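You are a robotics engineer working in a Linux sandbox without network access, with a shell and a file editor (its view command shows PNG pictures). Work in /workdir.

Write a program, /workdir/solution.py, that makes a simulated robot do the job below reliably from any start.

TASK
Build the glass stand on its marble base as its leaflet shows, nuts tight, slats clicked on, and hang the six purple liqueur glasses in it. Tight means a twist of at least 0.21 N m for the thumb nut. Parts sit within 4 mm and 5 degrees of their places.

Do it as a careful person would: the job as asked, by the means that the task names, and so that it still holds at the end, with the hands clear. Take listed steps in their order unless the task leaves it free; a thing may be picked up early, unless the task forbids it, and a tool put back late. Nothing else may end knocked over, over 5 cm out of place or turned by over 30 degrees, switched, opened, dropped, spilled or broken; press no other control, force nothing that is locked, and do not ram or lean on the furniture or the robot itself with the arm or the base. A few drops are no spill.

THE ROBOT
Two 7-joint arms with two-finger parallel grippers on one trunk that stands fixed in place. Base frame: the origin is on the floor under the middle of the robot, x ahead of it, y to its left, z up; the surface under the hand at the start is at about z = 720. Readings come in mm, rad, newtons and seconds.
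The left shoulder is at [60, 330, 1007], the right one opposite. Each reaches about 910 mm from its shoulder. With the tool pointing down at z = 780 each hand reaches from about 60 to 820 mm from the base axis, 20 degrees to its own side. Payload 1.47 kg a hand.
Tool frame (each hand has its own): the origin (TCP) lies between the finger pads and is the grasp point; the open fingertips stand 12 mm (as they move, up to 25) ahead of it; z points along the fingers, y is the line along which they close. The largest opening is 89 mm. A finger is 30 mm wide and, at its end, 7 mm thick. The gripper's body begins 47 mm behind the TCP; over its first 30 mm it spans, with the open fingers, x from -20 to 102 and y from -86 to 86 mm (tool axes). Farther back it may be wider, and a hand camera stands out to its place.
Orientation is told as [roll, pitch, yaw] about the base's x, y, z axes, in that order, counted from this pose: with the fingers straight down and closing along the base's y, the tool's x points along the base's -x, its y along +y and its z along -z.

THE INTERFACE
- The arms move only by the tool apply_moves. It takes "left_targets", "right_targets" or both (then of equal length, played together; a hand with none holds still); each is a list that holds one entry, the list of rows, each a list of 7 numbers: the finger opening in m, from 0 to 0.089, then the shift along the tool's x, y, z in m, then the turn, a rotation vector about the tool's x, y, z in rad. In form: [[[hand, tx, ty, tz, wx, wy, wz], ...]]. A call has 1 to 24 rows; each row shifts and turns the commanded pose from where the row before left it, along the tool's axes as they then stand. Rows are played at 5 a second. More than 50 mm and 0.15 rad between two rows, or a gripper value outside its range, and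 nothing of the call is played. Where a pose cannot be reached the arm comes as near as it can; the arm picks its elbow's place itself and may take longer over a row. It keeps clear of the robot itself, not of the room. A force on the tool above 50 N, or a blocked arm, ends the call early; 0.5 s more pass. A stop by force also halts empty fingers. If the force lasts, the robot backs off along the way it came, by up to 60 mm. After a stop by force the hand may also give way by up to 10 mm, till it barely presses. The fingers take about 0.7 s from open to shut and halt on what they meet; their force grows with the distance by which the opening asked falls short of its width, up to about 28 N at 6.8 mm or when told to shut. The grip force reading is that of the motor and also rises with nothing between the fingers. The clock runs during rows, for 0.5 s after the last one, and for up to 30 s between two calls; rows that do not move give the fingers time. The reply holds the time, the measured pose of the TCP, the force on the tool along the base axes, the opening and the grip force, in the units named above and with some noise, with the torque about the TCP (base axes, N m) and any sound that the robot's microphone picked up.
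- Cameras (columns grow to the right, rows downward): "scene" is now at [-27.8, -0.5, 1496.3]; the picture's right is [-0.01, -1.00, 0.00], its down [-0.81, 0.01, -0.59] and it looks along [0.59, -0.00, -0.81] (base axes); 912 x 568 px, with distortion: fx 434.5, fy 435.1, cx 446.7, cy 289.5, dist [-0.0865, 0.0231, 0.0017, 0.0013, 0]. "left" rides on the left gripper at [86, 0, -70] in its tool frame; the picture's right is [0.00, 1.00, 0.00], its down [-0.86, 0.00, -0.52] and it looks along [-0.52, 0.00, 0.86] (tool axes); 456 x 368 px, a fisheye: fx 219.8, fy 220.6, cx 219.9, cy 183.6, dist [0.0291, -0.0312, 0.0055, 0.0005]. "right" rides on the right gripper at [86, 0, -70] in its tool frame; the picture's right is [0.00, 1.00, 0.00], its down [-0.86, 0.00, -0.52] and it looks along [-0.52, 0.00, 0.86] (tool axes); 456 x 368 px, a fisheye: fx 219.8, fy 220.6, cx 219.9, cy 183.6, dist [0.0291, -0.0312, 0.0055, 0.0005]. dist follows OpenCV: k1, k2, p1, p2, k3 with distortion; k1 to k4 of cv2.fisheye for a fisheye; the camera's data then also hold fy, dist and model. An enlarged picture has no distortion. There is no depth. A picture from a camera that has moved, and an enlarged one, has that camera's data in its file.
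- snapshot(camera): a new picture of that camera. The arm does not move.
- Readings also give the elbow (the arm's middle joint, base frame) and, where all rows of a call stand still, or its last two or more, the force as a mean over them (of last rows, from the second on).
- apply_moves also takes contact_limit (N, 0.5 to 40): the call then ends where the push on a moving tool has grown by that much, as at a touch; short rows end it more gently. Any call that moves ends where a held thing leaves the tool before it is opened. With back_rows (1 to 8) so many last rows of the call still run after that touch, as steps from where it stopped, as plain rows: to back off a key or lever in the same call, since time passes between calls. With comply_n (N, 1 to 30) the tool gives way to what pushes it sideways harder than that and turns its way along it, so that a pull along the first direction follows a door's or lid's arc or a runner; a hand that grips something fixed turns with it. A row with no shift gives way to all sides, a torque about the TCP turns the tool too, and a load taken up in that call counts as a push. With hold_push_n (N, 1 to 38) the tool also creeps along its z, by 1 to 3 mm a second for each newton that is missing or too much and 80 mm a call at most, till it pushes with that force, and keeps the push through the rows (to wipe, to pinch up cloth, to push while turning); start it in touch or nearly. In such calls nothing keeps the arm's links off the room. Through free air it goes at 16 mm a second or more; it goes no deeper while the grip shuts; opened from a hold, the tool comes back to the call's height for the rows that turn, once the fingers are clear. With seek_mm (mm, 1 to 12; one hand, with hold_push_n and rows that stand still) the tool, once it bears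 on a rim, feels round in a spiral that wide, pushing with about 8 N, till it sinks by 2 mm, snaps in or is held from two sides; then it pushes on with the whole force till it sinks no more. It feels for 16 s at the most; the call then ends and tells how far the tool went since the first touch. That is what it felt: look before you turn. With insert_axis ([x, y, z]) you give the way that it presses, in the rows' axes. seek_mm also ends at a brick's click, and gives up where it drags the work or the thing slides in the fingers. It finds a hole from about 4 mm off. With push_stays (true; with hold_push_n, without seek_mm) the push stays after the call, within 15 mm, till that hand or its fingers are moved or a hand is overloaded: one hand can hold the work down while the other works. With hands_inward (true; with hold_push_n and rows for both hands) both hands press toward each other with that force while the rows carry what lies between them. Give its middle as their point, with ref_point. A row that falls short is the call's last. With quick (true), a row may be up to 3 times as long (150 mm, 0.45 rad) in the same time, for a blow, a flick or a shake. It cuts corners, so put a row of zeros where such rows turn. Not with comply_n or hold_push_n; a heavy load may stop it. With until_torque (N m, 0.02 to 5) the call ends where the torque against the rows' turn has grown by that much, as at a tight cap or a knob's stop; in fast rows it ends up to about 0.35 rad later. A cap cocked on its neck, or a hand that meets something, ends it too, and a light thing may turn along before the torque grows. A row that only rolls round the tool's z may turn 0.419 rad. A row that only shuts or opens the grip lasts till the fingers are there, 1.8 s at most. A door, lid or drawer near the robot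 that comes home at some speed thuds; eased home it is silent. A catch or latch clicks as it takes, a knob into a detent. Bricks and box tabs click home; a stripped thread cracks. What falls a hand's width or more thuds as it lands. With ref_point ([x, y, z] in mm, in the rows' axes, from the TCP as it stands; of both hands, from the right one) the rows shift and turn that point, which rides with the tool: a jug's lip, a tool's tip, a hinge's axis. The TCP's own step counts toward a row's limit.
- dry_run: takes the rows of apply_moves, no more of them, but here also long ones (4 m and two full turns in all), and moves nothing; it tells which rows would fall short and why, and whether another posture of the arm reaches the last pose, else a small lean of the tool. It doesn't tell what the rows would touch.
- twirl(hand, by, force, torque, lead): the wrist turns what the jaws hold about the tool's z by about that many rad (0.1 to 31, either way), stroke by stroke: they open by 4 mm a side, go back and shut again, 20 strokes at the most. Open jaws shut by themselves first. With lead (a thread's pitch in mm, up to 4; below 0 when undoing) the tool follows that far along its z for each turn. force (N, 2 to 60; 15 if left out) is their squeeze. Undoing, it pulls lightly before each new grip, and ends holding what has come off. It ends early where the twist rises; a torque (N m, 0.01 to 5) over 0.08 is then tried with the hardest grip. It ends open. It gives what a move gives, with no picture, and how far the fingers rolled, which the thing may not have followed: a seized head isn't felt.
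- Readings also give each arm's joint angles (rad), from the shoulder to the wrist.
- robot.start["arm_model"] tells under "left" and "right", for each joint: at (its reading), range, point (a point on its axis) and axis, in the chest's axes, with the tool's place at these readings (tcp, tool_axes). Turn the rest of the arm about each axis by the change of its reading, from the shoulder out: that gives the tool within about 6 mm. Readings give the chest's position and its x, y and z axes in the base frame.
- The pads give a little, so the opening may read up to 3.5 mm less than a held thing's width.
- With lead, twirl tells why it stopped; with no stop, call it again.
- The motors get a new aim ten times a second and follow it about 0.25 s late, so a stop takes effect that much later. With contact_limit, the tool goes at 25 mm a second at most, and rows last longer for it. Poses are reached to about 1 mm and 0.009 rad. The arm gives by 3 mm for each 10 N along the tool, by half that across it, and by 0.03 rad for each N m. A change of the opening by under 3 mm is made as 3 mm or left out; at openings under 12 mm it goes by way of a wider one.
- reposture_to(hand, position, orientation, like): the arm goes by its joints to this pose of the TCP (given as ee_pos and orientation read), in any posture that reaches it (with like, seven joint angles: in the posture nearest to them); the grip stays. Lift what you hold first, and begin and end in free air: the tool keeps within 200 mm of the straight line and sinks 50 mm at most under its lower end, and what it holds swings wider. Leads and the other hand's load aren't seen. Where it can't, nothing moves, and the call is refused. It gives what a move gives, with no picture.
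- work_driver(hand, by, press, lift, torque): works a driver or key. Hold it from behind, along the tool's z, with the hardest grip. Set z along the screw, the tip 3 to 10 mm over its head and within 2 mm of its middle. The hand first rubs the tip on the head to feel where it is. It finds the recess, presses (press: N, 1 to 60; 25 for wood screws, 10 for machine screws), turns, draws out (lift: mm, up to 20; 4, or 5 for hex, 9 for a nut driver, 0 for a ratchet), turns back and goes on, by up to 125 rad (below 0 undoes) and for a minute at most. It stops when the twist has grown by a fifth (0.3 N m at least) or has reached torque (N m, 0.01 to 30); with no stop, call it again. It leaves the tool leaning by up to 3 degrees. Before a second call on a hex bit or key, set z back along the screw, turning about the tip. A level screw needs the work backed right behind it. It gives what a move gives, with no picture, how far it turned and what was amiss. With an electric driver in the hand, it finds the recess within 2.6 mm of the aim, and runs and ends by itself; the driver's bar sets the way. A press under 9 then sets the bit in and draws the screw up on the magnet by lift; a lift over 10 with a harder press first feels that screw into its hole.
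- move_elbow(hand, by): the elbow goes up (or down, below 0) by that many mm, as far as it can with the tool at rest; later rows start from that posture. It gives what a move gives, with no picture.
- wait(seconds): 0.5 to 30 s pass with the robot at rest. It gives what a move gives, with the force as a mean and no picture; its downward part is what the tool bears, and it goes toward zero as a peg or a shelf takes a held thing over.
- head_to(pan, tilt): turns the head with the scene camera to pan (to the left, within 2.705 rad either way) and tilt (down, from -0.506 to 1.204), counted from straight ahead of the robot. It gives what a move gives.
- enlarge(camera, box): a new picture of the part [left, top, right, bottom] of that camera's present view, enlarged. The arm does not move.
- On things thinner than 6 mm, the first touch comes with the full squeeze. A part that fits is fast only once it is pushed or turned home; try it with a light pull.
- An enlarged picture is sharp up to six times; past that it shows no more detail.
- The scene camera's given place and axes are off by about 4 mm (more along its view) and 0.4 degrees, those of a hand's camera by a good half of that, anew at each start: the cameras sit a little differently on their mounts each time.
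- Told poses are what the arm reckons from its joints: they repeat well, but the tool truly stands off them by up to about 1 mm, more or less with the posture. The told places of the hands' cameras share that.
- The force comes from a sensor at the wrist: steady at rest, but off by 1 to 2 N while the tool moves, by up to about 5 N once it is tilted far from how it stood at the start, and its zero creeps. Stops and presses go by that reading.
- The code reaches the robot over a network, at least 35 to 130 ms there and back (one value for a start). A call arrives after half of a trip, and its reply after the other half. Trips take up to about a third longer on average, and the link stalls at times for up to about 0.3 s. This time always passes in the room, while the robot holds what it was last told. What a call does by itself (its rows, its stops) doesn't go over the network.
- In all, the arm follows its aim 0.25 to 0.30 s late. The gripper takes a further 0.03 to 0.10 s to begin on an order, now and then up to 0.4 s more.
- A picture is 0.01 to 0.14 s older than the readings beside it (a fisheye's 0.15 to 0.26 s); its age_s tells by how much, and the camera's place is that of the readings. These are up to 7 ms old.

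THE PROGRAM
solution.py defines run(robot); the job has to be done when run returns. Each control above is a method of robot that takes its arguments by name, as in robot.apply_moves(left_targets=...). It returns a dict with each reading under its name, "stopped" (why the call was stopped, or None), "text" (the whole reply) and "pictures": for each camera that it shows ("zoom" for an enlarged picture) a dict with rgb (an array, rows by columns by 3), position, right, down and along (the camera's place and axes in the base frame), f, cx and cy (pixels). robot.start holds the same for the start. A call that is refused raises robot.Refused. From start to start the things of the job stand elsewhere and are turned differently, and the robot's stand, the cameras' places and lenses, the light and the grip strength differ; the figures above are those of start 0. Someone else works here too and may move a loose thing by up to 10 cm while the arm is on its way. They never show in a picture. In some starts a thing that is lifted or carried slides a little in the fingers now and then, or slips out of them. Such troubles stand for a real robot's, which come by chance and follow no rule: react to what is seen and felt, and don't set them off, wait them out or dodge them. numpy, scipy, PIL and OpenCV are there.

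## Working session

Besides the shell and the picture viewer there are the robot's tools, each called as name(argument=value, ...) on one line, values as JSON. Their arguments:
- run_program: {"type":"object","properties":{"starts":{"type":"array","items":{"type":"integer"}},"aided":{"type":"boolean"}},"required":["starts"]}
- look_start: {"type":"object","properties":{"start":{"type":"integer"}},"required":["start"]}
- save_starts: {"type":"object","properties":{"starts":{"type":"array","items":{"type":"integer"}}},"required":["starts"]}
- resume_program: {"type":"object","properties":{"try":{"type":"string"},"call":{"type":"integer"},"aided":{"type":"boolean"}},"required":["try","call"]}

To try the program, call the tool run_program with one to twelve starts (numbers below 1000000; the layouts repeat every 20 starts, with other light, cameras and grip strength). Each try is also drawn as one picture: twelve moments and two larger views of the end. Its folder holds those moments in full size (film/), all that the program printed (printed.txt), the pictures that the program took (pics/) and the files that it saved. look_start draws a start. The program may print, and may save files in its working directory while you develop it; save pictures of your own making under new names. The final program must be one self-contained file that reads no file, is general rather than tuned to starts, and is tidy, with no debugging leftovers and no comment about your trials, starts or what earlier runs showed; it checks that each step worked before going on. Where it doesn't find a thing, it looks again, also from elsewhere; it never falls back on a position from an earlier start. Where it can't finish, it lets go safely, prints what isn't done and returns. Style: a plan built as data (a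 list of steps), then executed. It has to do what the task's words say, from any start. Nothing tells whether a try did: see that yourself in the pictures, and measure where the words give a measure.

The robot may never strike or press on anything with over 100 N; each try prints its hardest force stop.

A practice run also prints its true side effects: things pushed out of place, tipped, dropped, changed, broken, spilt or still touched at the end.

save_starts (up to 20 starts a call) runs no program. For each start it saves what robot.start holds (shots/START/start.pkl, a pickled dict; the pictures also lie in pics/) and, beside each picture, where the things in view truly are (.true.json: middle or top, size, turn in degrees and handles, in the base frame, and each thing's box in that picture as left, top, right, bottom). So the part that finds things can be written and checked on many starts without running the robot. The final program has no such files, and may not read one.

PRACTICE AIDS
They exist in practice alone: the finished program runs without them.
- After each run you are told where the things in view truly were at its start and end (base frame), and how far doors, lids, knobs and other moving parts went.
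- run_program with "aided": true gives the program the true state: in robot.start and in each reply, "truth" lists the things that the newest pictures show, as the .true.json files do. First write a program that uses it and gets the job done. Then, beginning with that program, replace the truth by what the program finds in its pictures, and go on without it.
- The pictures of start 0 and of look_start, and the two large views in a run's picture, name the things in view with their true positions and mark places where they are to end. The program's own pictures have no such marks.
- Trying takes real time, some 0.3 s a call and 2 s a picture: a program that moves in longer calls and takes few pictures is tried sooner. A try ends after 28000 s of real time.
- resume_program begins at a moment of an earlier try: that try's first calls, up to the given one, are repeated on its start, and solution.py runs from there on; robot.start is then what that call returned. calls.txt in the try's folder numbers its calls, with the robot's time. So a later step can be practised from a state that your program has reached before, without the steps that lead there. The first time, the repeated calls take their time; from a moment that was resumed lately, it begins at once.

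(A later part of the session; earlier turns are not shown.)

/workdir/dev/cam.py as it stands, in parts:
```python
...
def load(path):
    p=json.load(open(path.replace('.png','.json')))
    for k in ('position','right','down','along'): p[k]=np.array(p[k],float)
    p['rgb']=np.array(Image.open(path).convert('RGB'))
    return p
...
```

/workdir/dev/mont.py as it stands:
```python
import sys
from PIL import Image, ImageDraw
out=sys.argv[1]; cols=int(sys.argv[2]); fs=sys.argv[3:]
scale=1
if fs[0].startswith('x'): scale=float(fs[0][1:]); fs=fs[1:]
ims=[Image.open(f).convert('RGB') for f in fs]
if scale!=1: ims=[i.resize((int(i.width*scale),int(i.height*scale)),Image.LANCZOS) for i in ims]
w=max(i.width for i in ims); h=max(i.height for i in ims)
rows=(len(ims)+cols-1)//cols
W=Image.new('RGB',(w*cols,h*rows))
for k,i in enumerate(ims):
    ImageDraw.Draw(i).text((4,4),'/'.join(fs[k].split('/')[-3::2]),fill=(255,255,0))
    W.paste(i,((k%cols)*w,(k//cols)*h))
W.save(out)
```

run_program(starts=[28,30])

```text
start 28: the program ran to its end; ended at 325 s after 209 calls; force stops 0; side effects: none; picture: runs/017_start28/film.png
truly, at the start (base frame, mm): 
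truly, at the end (base frame, mm): 
lay 9 wrist 0.49
   hold  (-0.6 0.4 110.1 | -0.000 -0.005 -0.002) -> (-1.5 0.5 110.2 | -0.001 -0.008 -0.002) q0.95 d48
   grasped True w 24.0
   hold  (-1.5 0.5 110.2 | -0.001 -0.008 -0.002) -> (-1.6 0.2 110.2 | 0.000 -0.008 -0.002) q1.00 d49
   locate True (450.8 70.9 720.0 | 0.000 0.000 0.021) -> (451.8 70.6 720.0 | 0.000 0.000 0.020) q0.83 d[50]
   hold  (-1.6 0.2 110.2 | 0.000 -0.008 -0.002) -> (-1.3 0.3 110.4 | 0.001 -0.009 -0.002) q0.96 d51
   aim  (451.8 70.6 720.0 | 0.000 0.000 0.020) -> (451.7 71.1 720.0 | 0.000 0.000 0.020) q0.92 d[52]
      #161 apply_moves {'contact_limit': 4} [333.5, 68.0, 850.6] F [1.0, 0.9, 1.2] w 24.0 | stopped in row 10 (left hand): the force on the tool changed by as much as was asked; the commanded pose now l | 
      #162 apply_moves {'hold_push_n': 12} [333.8, 67.6, 850.6] F [0.6, 5.0, 13.1] w 24.0 |  | 
   seated  (333.8 67.6 850.6 | 0.004 0.009 0.023) home (333.4 68.2 850.4 | 0.001 0.009 0.018)
   measure (333.7 68.7 740.0 | 0.000 0.000 0.020) -> (333.3 68.5 740.2 | 0.000 0.000 0.019) q0.87 d[53]
STEP 5 lay the beam on the studs  call 166 t 266 real 280
   update d54 b(501,-32)89* g(353,282)78 g(506,256)62 g(417,258)61 g(376,187)90 g(458,186)78 g(529,189)70 n(624,270)79 n(291,237)84 s(364,-151)91* s(601,-189)81* s(469,-157)79* s(297,-112)78
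   grasp right beam (501.1 -32.4 720.0 | 0.000 0.000 -0.021) tool (501.1 -32.4 748.8 | 0.000 0.000 -0.021) room 4.4 play 9 wrist 0.61
   hold  (-0.0 -0.5 28.5 | 0.007 -0.002 -0.001) -> (0.9 -0.1 26.9 | -0.004 -0.003 0.002) q0.94 d55
   grasped True w 24.0
   hold  (0.9 -0.1 26.9 | -0.004 -0.003 0.002) -> (0.6 -0.2 26.9 | -0.005 -0.004 0.002) q0.90 d56
   locate True (451.7 71.1 720.0 | 0.000 0.000 0.020) -> (451.0 70.1 720.0 | 0.000 0.000 0.018) q0.99 d[57]
   hold  (0.6 -0.2 26.9 | -0.005 -0.004 0.002) -> (0.5 -0.3 26.8 | -0.005 -0.003 0.003) q0.90 d58
   aim  (451.0 70.1 720.0 | 0.000 0.000 0.018) -> (450.0 70.4 720.0 | 0.000 0.000 0.015) q0.81 d[59, 60]
      #204 apply_moves {'contact_limit': 4} [450.4, 71.3, 880.4] F [-0.2, 0.3, 0.3] w 24.0 | stopped in row 13 (right hand): the force on the tool changed by as much as was asked; the commanded pose now  | 
      #205 apply_moves {'hold_push_n': 10} [451.0, 71.8, 880.2] F [-1.7, -0.8, 9.7] w 24.0 |  | 
   seated  (451.0 71.8 880.2 | -0.003 -0.000 0.019) home (450.6 70.9 878.8 | -0.005 0.003 0.018)
   measure (450.0 70.4 852.0 | 0.000 0.000 0.015) -> (450.3 70.8 852.9 | 0.005 -0.001 0.017) q0.92 d[61]
END call 209 t 325 real 341

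start 30: the program crashed; ended at 124 s after 68 calls; force stops 0; side effects: none; picture: runs/017_start30/film.png
truly, at the start (base frame, mm): 
truly, at the end (base frame, mm): 
(597.0 -17.6 720.0 | 0.000 0.000 0.026) q0.88 d[22]
   locate True (597.0 -17.6 720.0 | 0.000 0.000 0.026) -> (597.3 -16.5 720.0 | 0.000 0.000 0.027) q0.95 d[23]
   update d24 b(565,-151)73* g(675,171)97* g(511,193)96* g(410,72)95* g(576,174)93* g(615,116)87* g(551,110)83* n(405,158)94* n(751,149)94* p(544,265)81* p(561,221)78* s(620,-252)92* s(428,-278)89* s(546,-257)88* s(856,-299)74*
   update d25 b(565,-151)83* g(410,72)96* g(615,116)84* g(551,110)83* g(675,171)97 g(511,193)96 g(576,174)93 n(751,149)95* n(405,158)93* p(544,265)81 p(561,221)78 s(620,-253)95* s(546,-257)91* s(428,-278)89* s(856,-299)75*
   update d26 b(565,-151)83 g(410,72)97* g(675,171)95* g(510,193)93* g(576,174)92* g(615,116)84* g(551,110)84* n(751,149)95* n(405,158)93* p(549,268)88* p(561,221)73* s(856,-299)69* s(620,-253)95 s(546,-257)91 s(428,-278)89
Trying to stand the far post in its socket: no arm reaches its place.
   locate True (597.3 -16.5 720.0 | 0.000 0.000 0.027) -> (597.3 -16.5 720.0 | 0.000 0.000 0.027) q0.88 d[27]
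   locate True (597.3 -16.5 720.0 | 0.000 0.000 0.027) -> (597.2 -16.8 720.0 | 0.000 0.000 0.027) q0.95 d[28]
   update d29 b(565,-151)72* g(675,171)96* g(511,193)95* g(410,72)95* g(576,174)93* g(615,116)87* g(551,110)84* n(751,149)95* n(405,158)94* p(550,268)84* p(561,221)78* s(620,-253)91* s(428,-278)89* s(546,-257)88* s(856,-299)73*
   update d30 b(565,-151)81* g(410,72)96* g(615,116)84* g(551,109)83* g(675,171)96 g(511,193)95 g(576,174)93 n(751,149)94* n(405,158)92* p(550,268)84 p(561,221)78 s(620,-253)94* s(546,-257)90* s(428,-278)89* s(856,-299)75*
   update d31 b(565,-151)81 g(410,72)97* g(510,192)95* g(675,170)93* g(576,174)92* g(551,109)85* g(615,116)84* n(751,149)95* n(405,158)92* p(544,265)83* p(561,221)73* s(856,-299)73* s(620,-253)94 s(546,-257)90 s(428,-278)89
Trying to stand the far post in its socket: no arm reaches its place.
Traceback (most recent call last):
  File "solution.py", line 1541, in run
    for step in PLAN[:UNTIL]: job.perform(step)
                              ~~~~~~~~~~~^^^^^^
  File "solution.py", line 1507, in g
    try: r=f(self,*a,**k)
           ~^^^^^^^^^^^^^
  File "solution.py", line 952, in perform
    raise Trouble(f"could not {step.name}")
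<run_path>.Trouble: could not stand the far post in its socket
```

```bash
cd /workdir; cut -c1-250 runs/017_start28/printed.txt | head -60; echo; cut -c1-250 runs/017_start30/printed.txt | head -24
```

```text
STEP 0 find the kit  call 0 t 0 real 0
   locate True None -> (463.9 70.9 720.0 | 0.000 0.000 0.020) q0.85 d[1]
   locate True (463.9 70.9 720.0 | 0.000 0.000 0.020) -> (461.0 69.8 720.0 | 0.000 0.000 0.018) q0.61 d[2]
   update d3 b(508,-34)85* g(514,258)99* g(423,260)96* g(359,284)94* g(537,189)92* g(382,188)92* g(465,187)84* n(634,270)86* n(295,237)84* p(503,333)88* p(448,342)83* s(477,-161)96* s(612,-193)93* s(370,-155)87* s(301,-112)76*
   update d4 b(508,-34)84* g(514,258)99* g(424,260)96* g(359,285)93* g(537,189)92* g(382,188)92* g(465,187)85* n(634,270)89* n(295,237)85* p(503,334)89* p(449,343)82* s(477,-160)95* s(612,-193)91* s(370,-155)90* s(301,-112)78*
   update d5 b(508,-34)83* g(514,258)99* g(424,260)95* g(382,188)92* g(537,189)92* g(359,284)92* g(465,187)84* n(634,270)90* n(295,237)84* p(503,333)90* p(448,342)80* s(477,-160)96* s(370,-155)91* s(301,-112)79* s(612,-193)91
STEP 1 check the hand cameras  call 8 t 12 real 19
   locate False (461.0 69.8 720.0 | 0.000 0.000 0.018) -> (461.0 69.8 720.0 | 0.000 0.000 0.018) q0.48 d[6]
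   cal (461.0 69.8 720.0 | 0.000 0.000 0.018) q0.48 d[7] [(array([0., 0., 0.]), array([0., 0., 0.])), (array([0., 0., 0.]), array([0., 0., 0.]))]
Trying to check the hand cameras: the base is not where it was.
   locate True (461.0 69.8 720.0 | 0.000 0.000 0.018) -> (460.7 69.8 720.0 | 0.000 0.000 0.018) q0.86 d[8]
   locate True (460.7 69.8 720.0 | 0.000 0.000 0.018) -> (460.9 69.5 720.0 | 0.000 0.000 0.019) q0.59 d[9]
   update d10 b(508,-34)85* g(514,257)99* g(423,260)96* g(359,284)95* g(537,189)93* g(382,188)92* g(465,187)85* n(634,270)86* n(295,237)85* p(503,333)90* p(448,342)81* s(477,-161)96* s(613,-193)93* s(370,-155)88* s(302,-113)76*
   update d11 b(509,-34)82* g(514,258)99* g(424,260)96* g(538,189)94* g(359,284)93* g(382,188)92* g(465,187)86* n(634,270)88* n(295,237)85* p(503,333)90* p(449,343)85* s(477,-161)96* s(613,-193)95* s(370,-155)87* s(302,-112)75*
   update d12 b(509,-35)82* g(514,257)99* g(424,260)95* g(359,284)93* g(538,189)93* g(382,188)91* g(465,187)85* n(634,270)91* n(295,237)84* p(503,333)89* p(448,342)83* s(477,-161)96* s(370,-155)88* s(302,-113)79* s(613,-193)95
   locate False (460.9 69.5 720.0 | 0.000 0.000 0.019) -> (460.9 69.5 720.0 | 0.000 0.000 0.019) q0.49 d[13]
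   cal (460.9 69.5 720.0 | 0.000 0.000 0.019) q0.49 d[14] [(array([0., 0., 0.]), array([0., 0., 0.])), (array([0., 0., 0.]), array([0., 0., 0.]))]
Trying to check the hand cameras: the base is not where it was.
   locate True (460.9 69.5 720.0 | 0.000 0.000 0.019) -> (460.9 69.6 720.0 | 0.000 0.000 0.019) q0.85 d[15]
   locate True (460.9 69.6 720.0 | 0.000 0.000 0.019) -> (460.9 69.5 720.0 | 0.000 0.000 0.018) q0.59 d[16]
   update d17 b(508,-34)85* g(514,257)99* g(424,260)96* g(359,284)95* g(537,189)92* g(382,188)92* g(465,187)85* n(634,270)86* n(295,237)85* p(503,333)90* p(447,342)81* s(477,-161)96* s(612,-193)93* s(370,-155)87* s(302,-112)76*
   update d18 b(509,-34)83* g(514,257)99* g(424,260)96* g(359,284)93* g(538,189)92* g(382,188)92* g(465,187)87* n(634,270)88* n(295,237)85* p(497,329)83* p(448,342)82* s(477,-161)96* s(612,-193)92* s(370,-155)85* s(302,-112)76*
   update d19 b(508,-35)82* g(514,257)99* g(424,260)96* g(538,189)93* g(382,188)92* g(359,284)91* g(465,187)84* n(634,270)90* n(295,237)84* p(503,333)91* p(448,342)81* s(477,-161)95* s(370,-155)88* s(302,-112)79* s(612,-193)92
   locate False (460.9 69.5 720.0 | 0.000 0.000 0.018) -> (460.9 69.5 720.0 | 0.000 0.000 0.018) q0.52 d[20]
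   cal (460.9 69.5 720.0 | 0.000 0.000 0.018) q0.52 d[21] [(array([0., 0., 0.]), array([0., 0., 0.])), (array([0., 0., 0.]), array([0., 0., 0.]))]
Trying to check the hand cameras: the base is not where it was.
   locate True (460.9 69.5 720.0 | 0.000 0.000 0.018) -> (460.8 69.4 720.0 | 0.000 0.000 0.018) q0.86 d[22]
   locate True (460.8 69.4 720.0 | 0.000 0.000 0.018) -> (459.6 69.5 720.0 | 0.000 0.000 0.018) q0.58 d[23]
   update d24 b(507,-34)85* g(513,257)98* g(422,260)96* g(536,189)95* g(358,284)94* g(381,188)92* g(464,187)85* n(633,270)86* n(294,237)84* p(502,333)90* p(446,342)82* s(476,-161)95* s(611,-193)93* s(369,-155)87* s(300,-112)76*
   update d25 b(508,-34)84* g(513,257)99* g(423,260)96* g(358,284)93* g(381,188)92* g(536,189)92* g(464,187)86* n(633,270)88* n(294,237)85* p(502,333)89* p(451,345)85* s(476,-161)96* s(611,-193)93* s(369,-155)86* s(300,-112)76*
   update d26 b(508,-35)82* g(513,257)99* g(423,260)96* g(536,189)95* g(381,188)93* g(358,284)91* g(464,187)85* n(633,270)89* n(294,237)84* p(502,333)91* p(447,342)82* s(476,-161)95* s(369,-155)90* s(300,-112)80* s(611,-193)93
   locate False (459.6 69.5 720.0 | 0.000 0.000 0.018) -> (459.6 69.5 720.0 | 0.000 0.000 0.018) q0.50 d[27]
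   cal (459.6 69.5 720.0 | 0.000 0.000 0.018) q0.50 d[28] [(array([0., 0., 0.]), array([0., 0., 0.])), (array([0., 0., 0.]), array([0., 0., 0.]))]
Trying to check the hand cameras: the base is not where it was.
   locate True (459.6 69.5 720.0 | 0.000 0.000 0.018) -> (459.7 69.6 720.0 | 0.000 0.000 0.018) q0.85 d[29]
   locate True (459.7 69.6 720.0 | 0.000 0.000 0.018) -> (456.5 69.5 720.0 | 0.000 0.000 0.018) q0.62 d[30]
   update d31 b(504,-34)85* g(509,257)99* g(419,260)96* g(355,284)95* g(533,189)94* g(378,188)92* g(461,187)85* n(630,270)87* n(291,237)84* p(499,333)89* p(444,342)83* s(472,-161)96* s(608,-193)93* s(365,-155)86* s(297,-112)76*
   update d32 b(504,-34)83* g(509,257)99* g(419,260)96* g(533,189)93* g(354,284)92* g(378,188)92* g(461,187)83* n(630,270)88* n(291,237)85* p(498,333)89* p(449,345)85* s(472,-161)97* s(608,-193)92* s(365,-155)88* s(297,-112)77*
   update d33 b(505,-35)81* g(510,257)99* g(419,260)96* g(533,189)93* g(378,188)93* g(355,284)91* g(461,187)84* n(630,270)90* n(291,237)84* p(499,333)91* p(444,342)82* s(472,-161)96* s(365,-155)91* s(297,-112)78* s(608,-193)92
   locate True (456.5 69.5 720.0 | 0.000 0.000 0.018) -> (450.2 69.4 720.0 | 0.000 0.000 0.015) q0.78 d[34]
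   locate True (451.4 70.9 720.0 | 0.000 0.000 0.020) -> (448.6 71.8 720.0 | 0.000 0.000 0.021) q0.86 d[35]
   cal (450.7 70.3 720.0 | 0.000 0.000 0.019) q0.79 d[36, 37, 38, 39] [(array([ 1.57,  0.46, -1.4 ]), array([-3.86, -1.71, -1.69])), (array([-2.46, -0.31, -0.17]), array([-7.81,  2.15,  2.99]))]
STEP 2 bring the base within reach  call 86 t 131 real 138
STEP 3 stand the far post in its socket  call 86 t 131 real 138
      #89 reposture_to {'position': [330.0, -480.0, 1030.0], 'orientation': [0.0, 0.0, -1.3]} [330.8, -480.1, 1029.5] F [-0.1, -0.2, -0.1] w 39.6 |  | 
   update d40 b(505,-35)81 g(376,187)90* g(417,259)86* g(458,186)78* g(529,189)70* g(506,256)69* g(355,284)91 n(624,270)79* n(291,237)84 p(494,330)78* p(445,344)68* s(472,-161)96 s(365,-155)91 s(297,-112)78 s(608,-193)92
   grasp left post (493.8 329.9 720.0 | 0.000 0.000 -0.241) tool (493.8 329.9 829.8 | 0.000 0.000 2.900) room 16.3 play 9 wrist 2.90
   hold  (-0.5 1.4 109.4 | -0.010 0.000 -3.136) -> (-3.1 -0.3 109.8 | 0.007 0.002 -3.139) q0.98 d41
   grasped True w 24.0
   hold  (-3.1 -0.3 109.8 | 0.007 0.002 -3.139) -> (-3.0 -0.2 109.8 | 0.006 0.002 -3.139) q0.98 d42
   locate True (450.7 70.3 720.0 | 0.000 0.000 0.019) -> (451.3 70.6 720.0 | 0.000 0.000 0.022) q0.86 d[43]
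   hold  (-3.0 -0.2 109.8 | 0.006 0.002 -3.139) -> (-3.1 0.0 109.9 | 0.005 0.001 -3.139) q0.97 d44
   aim  (451.3 70.6 720.0 | 0.000 0.000 0.022) -> (450.8 70.9 720.0 | 0.000 0.000 0.021) q0.88 d[45]
      #123 apply_moves {'contact_limit': 4} [565.8, 72.7, 867.7] F [-0.1, 0.4, 0.2] w 24.0 | stopped in row 5 (left hand): the force on the tool changed by as much as was asked; the commanded pose now li | 
      #124 apply_moves {'hold_push_n': 12, 'seek_mm': 3} [567.9, 73.7, 848.6] F [-1.5, -1.2, 8.9] w 24.0 |  | the left tool went since the first touch: [1.0, 0.9, -0.7]
      #125 apply_moves {'hold_push_n': 12} [568.0, 73.7, 848.6] F [-1.7, -0.9, 10.6] w 24.0 |  | 
   seated  (568.0 73.7 848.6 | -0.004 0.004 0.021) home (565.5 72.8 849.9 | 0.005 -0.001 0.024)
   measure (568.7 73.5 740.0 | 0.000 0.000 0.021) -> (569.5 74.0 739.6 | 0.003 0.003 0.027) q0.84 d[46]
STEP 4 stand the near post in its socket  call 129 t 216 real 226
   update d47 b(505,-35)81 g(353,282)78* g(506,256)62* g(417,258)61* g(376,187)90 g(458,186)78 g(529,189)70 n(624,270)79 n(291,237)84 p(442,340)75* s(472,-161)96 s(365,-155)91 s(297,-112)78 s(608,-193)92

STEP 0 find the kit  call 0 t 0 real 0
   locate True None -> (606.8 -23.1 720.0 | 0.000 0.000 0.022) q0.88 d[1]
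   locate True (606.8 -23.1 720.0 | 0.000 0.000 0.022) -> (593.8 -16.9 720.0 | 0.000 0.000 0.026) q0.61 d[2]
   update d3 b(562,-151)72* g(672,171)97* g(507,193)96* g(407,72)95* g(573,174)93* g(548,110)86* g(612,116)86* n(748,149)97* n(401,158)92* p(540,265)81* p(557,221)78* s(616,-253)91* s(542,-257)90* s(424,-278)89* s(852,-299)74*
   update d4 b(561,-151)82* g(407,72)97* g(611,116)84* g(548,109)83* g(672,171)97 g(507,193)96 g(573,174)93 n(748,149)97* n(401,158)96* p(540,265)81 p(557,221)78 s(616,-253)94* s(542,-257)92* s(424,-278)89* s(852,-299)87*
   update d5 b(561,-151)82 g(407,72)97* g(672,170)95* g(507,193)94* g(573,174)93* g(611,116)84* g(548,109)83* n(748,149)95* n(401,158)92* p(544,267)87* p(558,221)71* s(852,-299)73* s(616,-253)94 s(542,-257)92 s(424,-278)89
STEP 1 check the hand cameras  call 8 t 13 real 19
   locate True (593.8 -16.9 720.0 | 0.000 0.000 0.026) -> (596.6 -18.7 720.0 | 0.000 0.000 0.009) q0.62 d[6]
   locate True (597.7 -17.0 720.0 | 0.000 0.000 0.029) -> (600.1 -20.8 720.0 | 0.000 0.000 0.015) q0.68 d[7]
   cal (597.6 -17.4 720.0 | 0.000 0.000 0.028) q0.74 d[8, 9, 10, 11] [(array([-0.88,  0.95, -4.7 ]), array([-3.79, -0.69,  0.57])), (array([ 2.22, -2.01, -4.58]), array([-1.85, -1.94, -1.42]))]
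STEP 2 bring the base within reach  call 38 t 61 real 55
STEP 3 stand the far post in its socket  call 38 t 61 real 55
Trying to stand the far post in its socket: no arm reaches its place.
      #41 reposture_to {'position': [330.0, -480.0, 1030.0], 'orientation': [0.0, 0.0, -1.3]} [330.2, -479.7, 1030.6] F [-0.2, 0.0, -0.2] w 39.6 |  | 
   locate True (597.6 -17.4 720.0 | 0.000 0.000 0.028) -> (593.8 -16.8 720.0 | 0.000 0.000 0.026) q0.88 d[12]
   locate True (593.8 -16.8 720.0 | 0.000 0.000 0.026) -> (597.0 -17.4 720.0 | 0.000 0.000 0.026) q0.95 d[13]
   update d14 b(565,-152)72* g(675,170)97* g(410,72)96* g(511,192)95* g(576,173)93* g(615,115)87* g(551,109)83* n(751,148)94* n(405,158)93* p(544,265)81* p(561,220)78* s(619,-253)91* s(427,-278)89* s(546,-257)89* s(855,-300)75*
   update d15 b(565,-152)82* g(410,72)96* g(615,115)85* g(551,109)83* g(675,170)97 g(511,192)95 g(576,173)93 n(751,148)98* n(405,158)94* p(544,265)81 p(561,220)78 s(619,-253)95* s(546,-257)91* s(427,-279)91* s(856,-300)76*
   update d16 b(564,-152)66* g(410,72)97* g(510,192)95* g(675,170)95* g(576,173)94* g(615,115)84* g(551,109)84* n(751,148)97* n(405,158)94* p(548,266)85* p(561,220)73* s(856,-300)73* s(619,-253)95 s(546,-257)91 s(427,-279)91
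Trying to stand the far post in its socket: no arm reaches its place.
   locate True (597.0 -17.4 720.0 | 0.000 0.000 0.026) -> (597.1 -17.4 720.0 | 0.000 0.000 0.027) q0.88 d[17]
   locate True (597.1 -17.4 720.0 | 0.000 0.000 0.027) -> (597.1 -17.6 720.0 | 0.000 0.000 0.027) q0.95 d[18]
   update d19 b(565,-152)70* g(675,170)97* g(511,192)95* g(410,72)95* g(576,173)92* g(615,115)87* g(551,109)86* n(405,158)93* n(751,148)92* p(550,267)83* p(561,220)78* s(619,-253)91* s(427,-279)89* s(546,-258)88* s(855,-300)74*
   update d20 b(565,-152)82* g(410,71)97* g(615,115)84* g(551,109)83* g(675,170)97 g(511,192)95 g(576,173)92 n(751,148)96* n(405,157)92* p(550,267)83 p(561,220)78 s(619,-254)95* s(546,-258)91* s(427,-279)89* s(856,-300)76*
```

View /workdir/runs/017_start28/film.png

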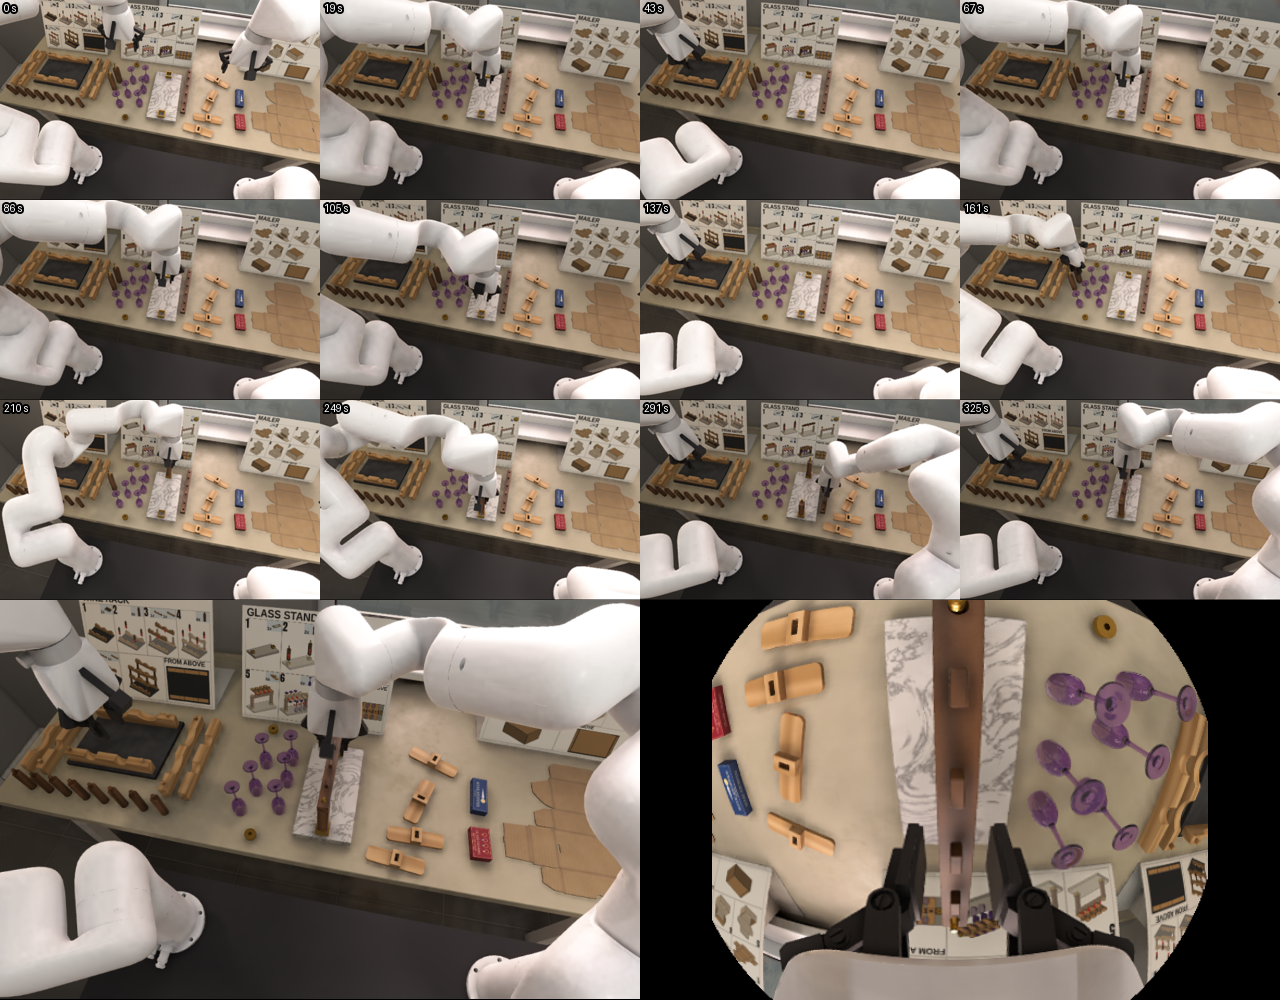

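```bash
cd /workdir && r=runs/017_start28; python dev/mont.py view/a.png 4 $r/d002* $r/d006* $r/d034* $r/d035* $r/d036* $r/d037* $r/d038* $r/d039* $r/d040* $r/d041* $r/d045* $r/d055*
```

```text
(no output)
```

View /workdir/view/a.png

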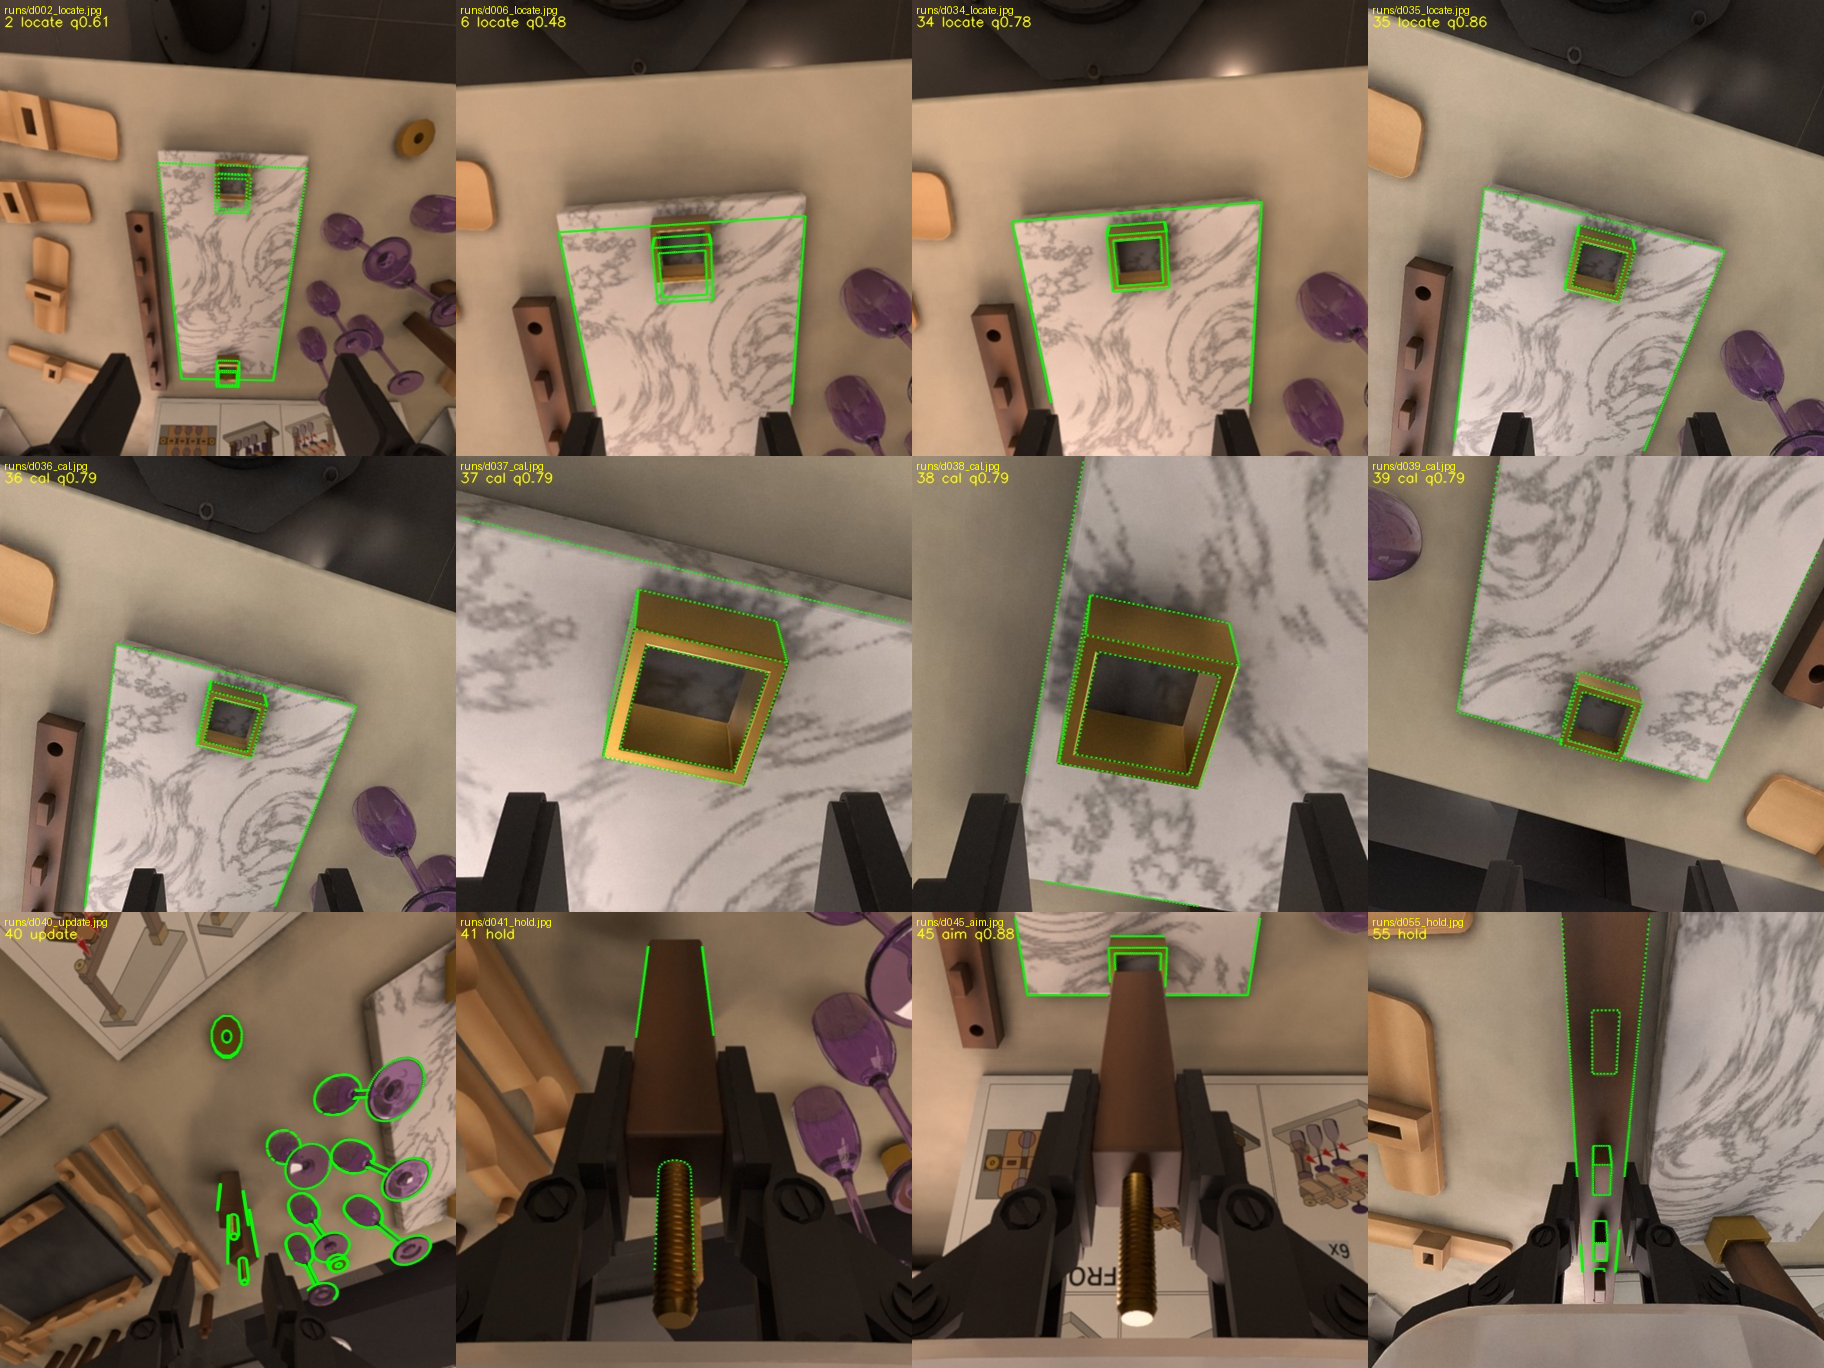

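```bash
cd /workdir && r=runs/017_start30; python dev/mont.py view/a.png 4 $r/d002* $r/d006* $r/d007* $r/d013* $r/d008* $r/d009* $r/d010* $r/d011*; ls $r/pics | head -40 | tr '\n' ' '; cat dev/cam.py | head -20; python - <<'E'
import pickle
for s in range(20):
    d=pickle.load(open(f'/workdir/shots/{s}/start.pkl','rb')); print(s,d['chest position'],d['pictures']['scene']['position'],end=' | ')
E
```

```text
000_left.json 000_left.png 000_right.json 000_right.png 000_scene.json 000_scene.png 004_zoom.json 004_zoom.png 005_zoom.json 005_zoom.png 006_zoom.json 006_zoom.png 010_zoom.json 010_zoom.png 016_zoom.json 016_zoom.png 020_zoom.json 020_zoom.png 023_zoom.json 023_zoom.png 027_zoom.json 027_zoom.png 036_zoom.json 036_zoom.png 040_zoom.json 040_zoom.png 043_zoom.json 043_zoom.png 047_zoom.json 047_zoom.png 052_zoom.json 052_zoom.png 053_zoom.json 053_zoom.png 054_zoom.json 054_zoom.png 058_zoom.json 058_zoom.png 061_zoom.json 061_zoom.png import numpy as np, cv2, json, pickle
from PIL import Image
def load(path):
    p=json.load(open(path.replace('.png','.json')))
    for k in ('position','right','down','along'): p[k]=np.array(p[k],float)
    p['rgb']=np.array(Image.open(path).convert('RGB'))
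    return p
def R(p):
    M=np.array([p['right'],p['down'],p['along']],float).T
    u,_,vt=np.linalg.svd(M); return u@vt
def project(p,X):
    X=np.asarray(X,float); c=(X-p['position'])@R(p)
    x=c[...,0]/c[...,2]; y=c[...,1]/c[...,2]
    m=p.get('model'); d=p.get('dist')
    if m=='fisheye':
        r=np.hypot(c[...,0],c[...,1]); th=np.arctan2(r,c[...,2])
        td=th*(1+d[0]*th**2+d[1]*th**4+d[2]*th**6+d[3]*th**8)
        s=td/np.maximum(r,1e-9); x=c[...,0]*s; y=c[...,1]*s
    elif m=='radial':
        r2=x*x+y*y; k=1+d[0]*r2+d[1]*r2**2+d[4]*r2**3
0 [-0.2, 0.0, 1006.9] [-2.7800e+01 -5.0000e-01  1.4963e+03] | 1 [0.0, 0.1, 1007.0] [ -34.3    6.1 1489.3] | 2 [-0.0, -0.1, 1007.1] [ -36.3   15.  1488.7] | 3 [-0.1, 0.1, 1006.9] [ -33.7    2.1 1489.5] | 4 [-0.0, 0.0, 1006.8] [ -32.9   19.5 1493.5] | 5 [0.0, 0.1, 1006.8] [ -28.5   -2.3 1495.6] | 6 [0.1, 0.0, 1006.9] [ -31.     2.5 1492.6] | 7 [0.1, -0.0, 1006.9] [ -31.6   -4.3 1492. ] | 8 [0.1, -0.0, 1007.0] [ -33.1    9.8 1491. ] | 9 [-0.0, 0.2, 1007.2] [-3.0000e+01  7.0000e-01  1.4936e+03] | 10 [0.1, -0.1, 1007.0] [ -29.7    4.3 1494.1] | 11 [0.0, 0.1, 1007.0] [ -30.7   15.4 1494.8] | 12 [0.0, 0.0, 1007.1] [ -28.3   -7.2 1496.1] | 13 [-0.0, 0.2, 1006.9] [ -28.3   13.8 1497.3] | 14 [-0.0, -0.1, 1007.0] [ -25.5    8.5 1500. ] | 15 [-0.1, -0.1, 1006.9] [ -32.9    7.4 1490.7] | 16 [-0.0, 0.1, 1006.9] [ -33.4   -8.9 1490.5] | 17 [-0.0, 0.2, 1007.1] [ -32.1    6.7 1491.7] | 18 [0.1, -0.0, 1007.1] [ -31.5  -13.6 1493.5] | 19 [-0.0, -0.1, 1007.0] [ -40.8   27.  1488.2] | 
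```

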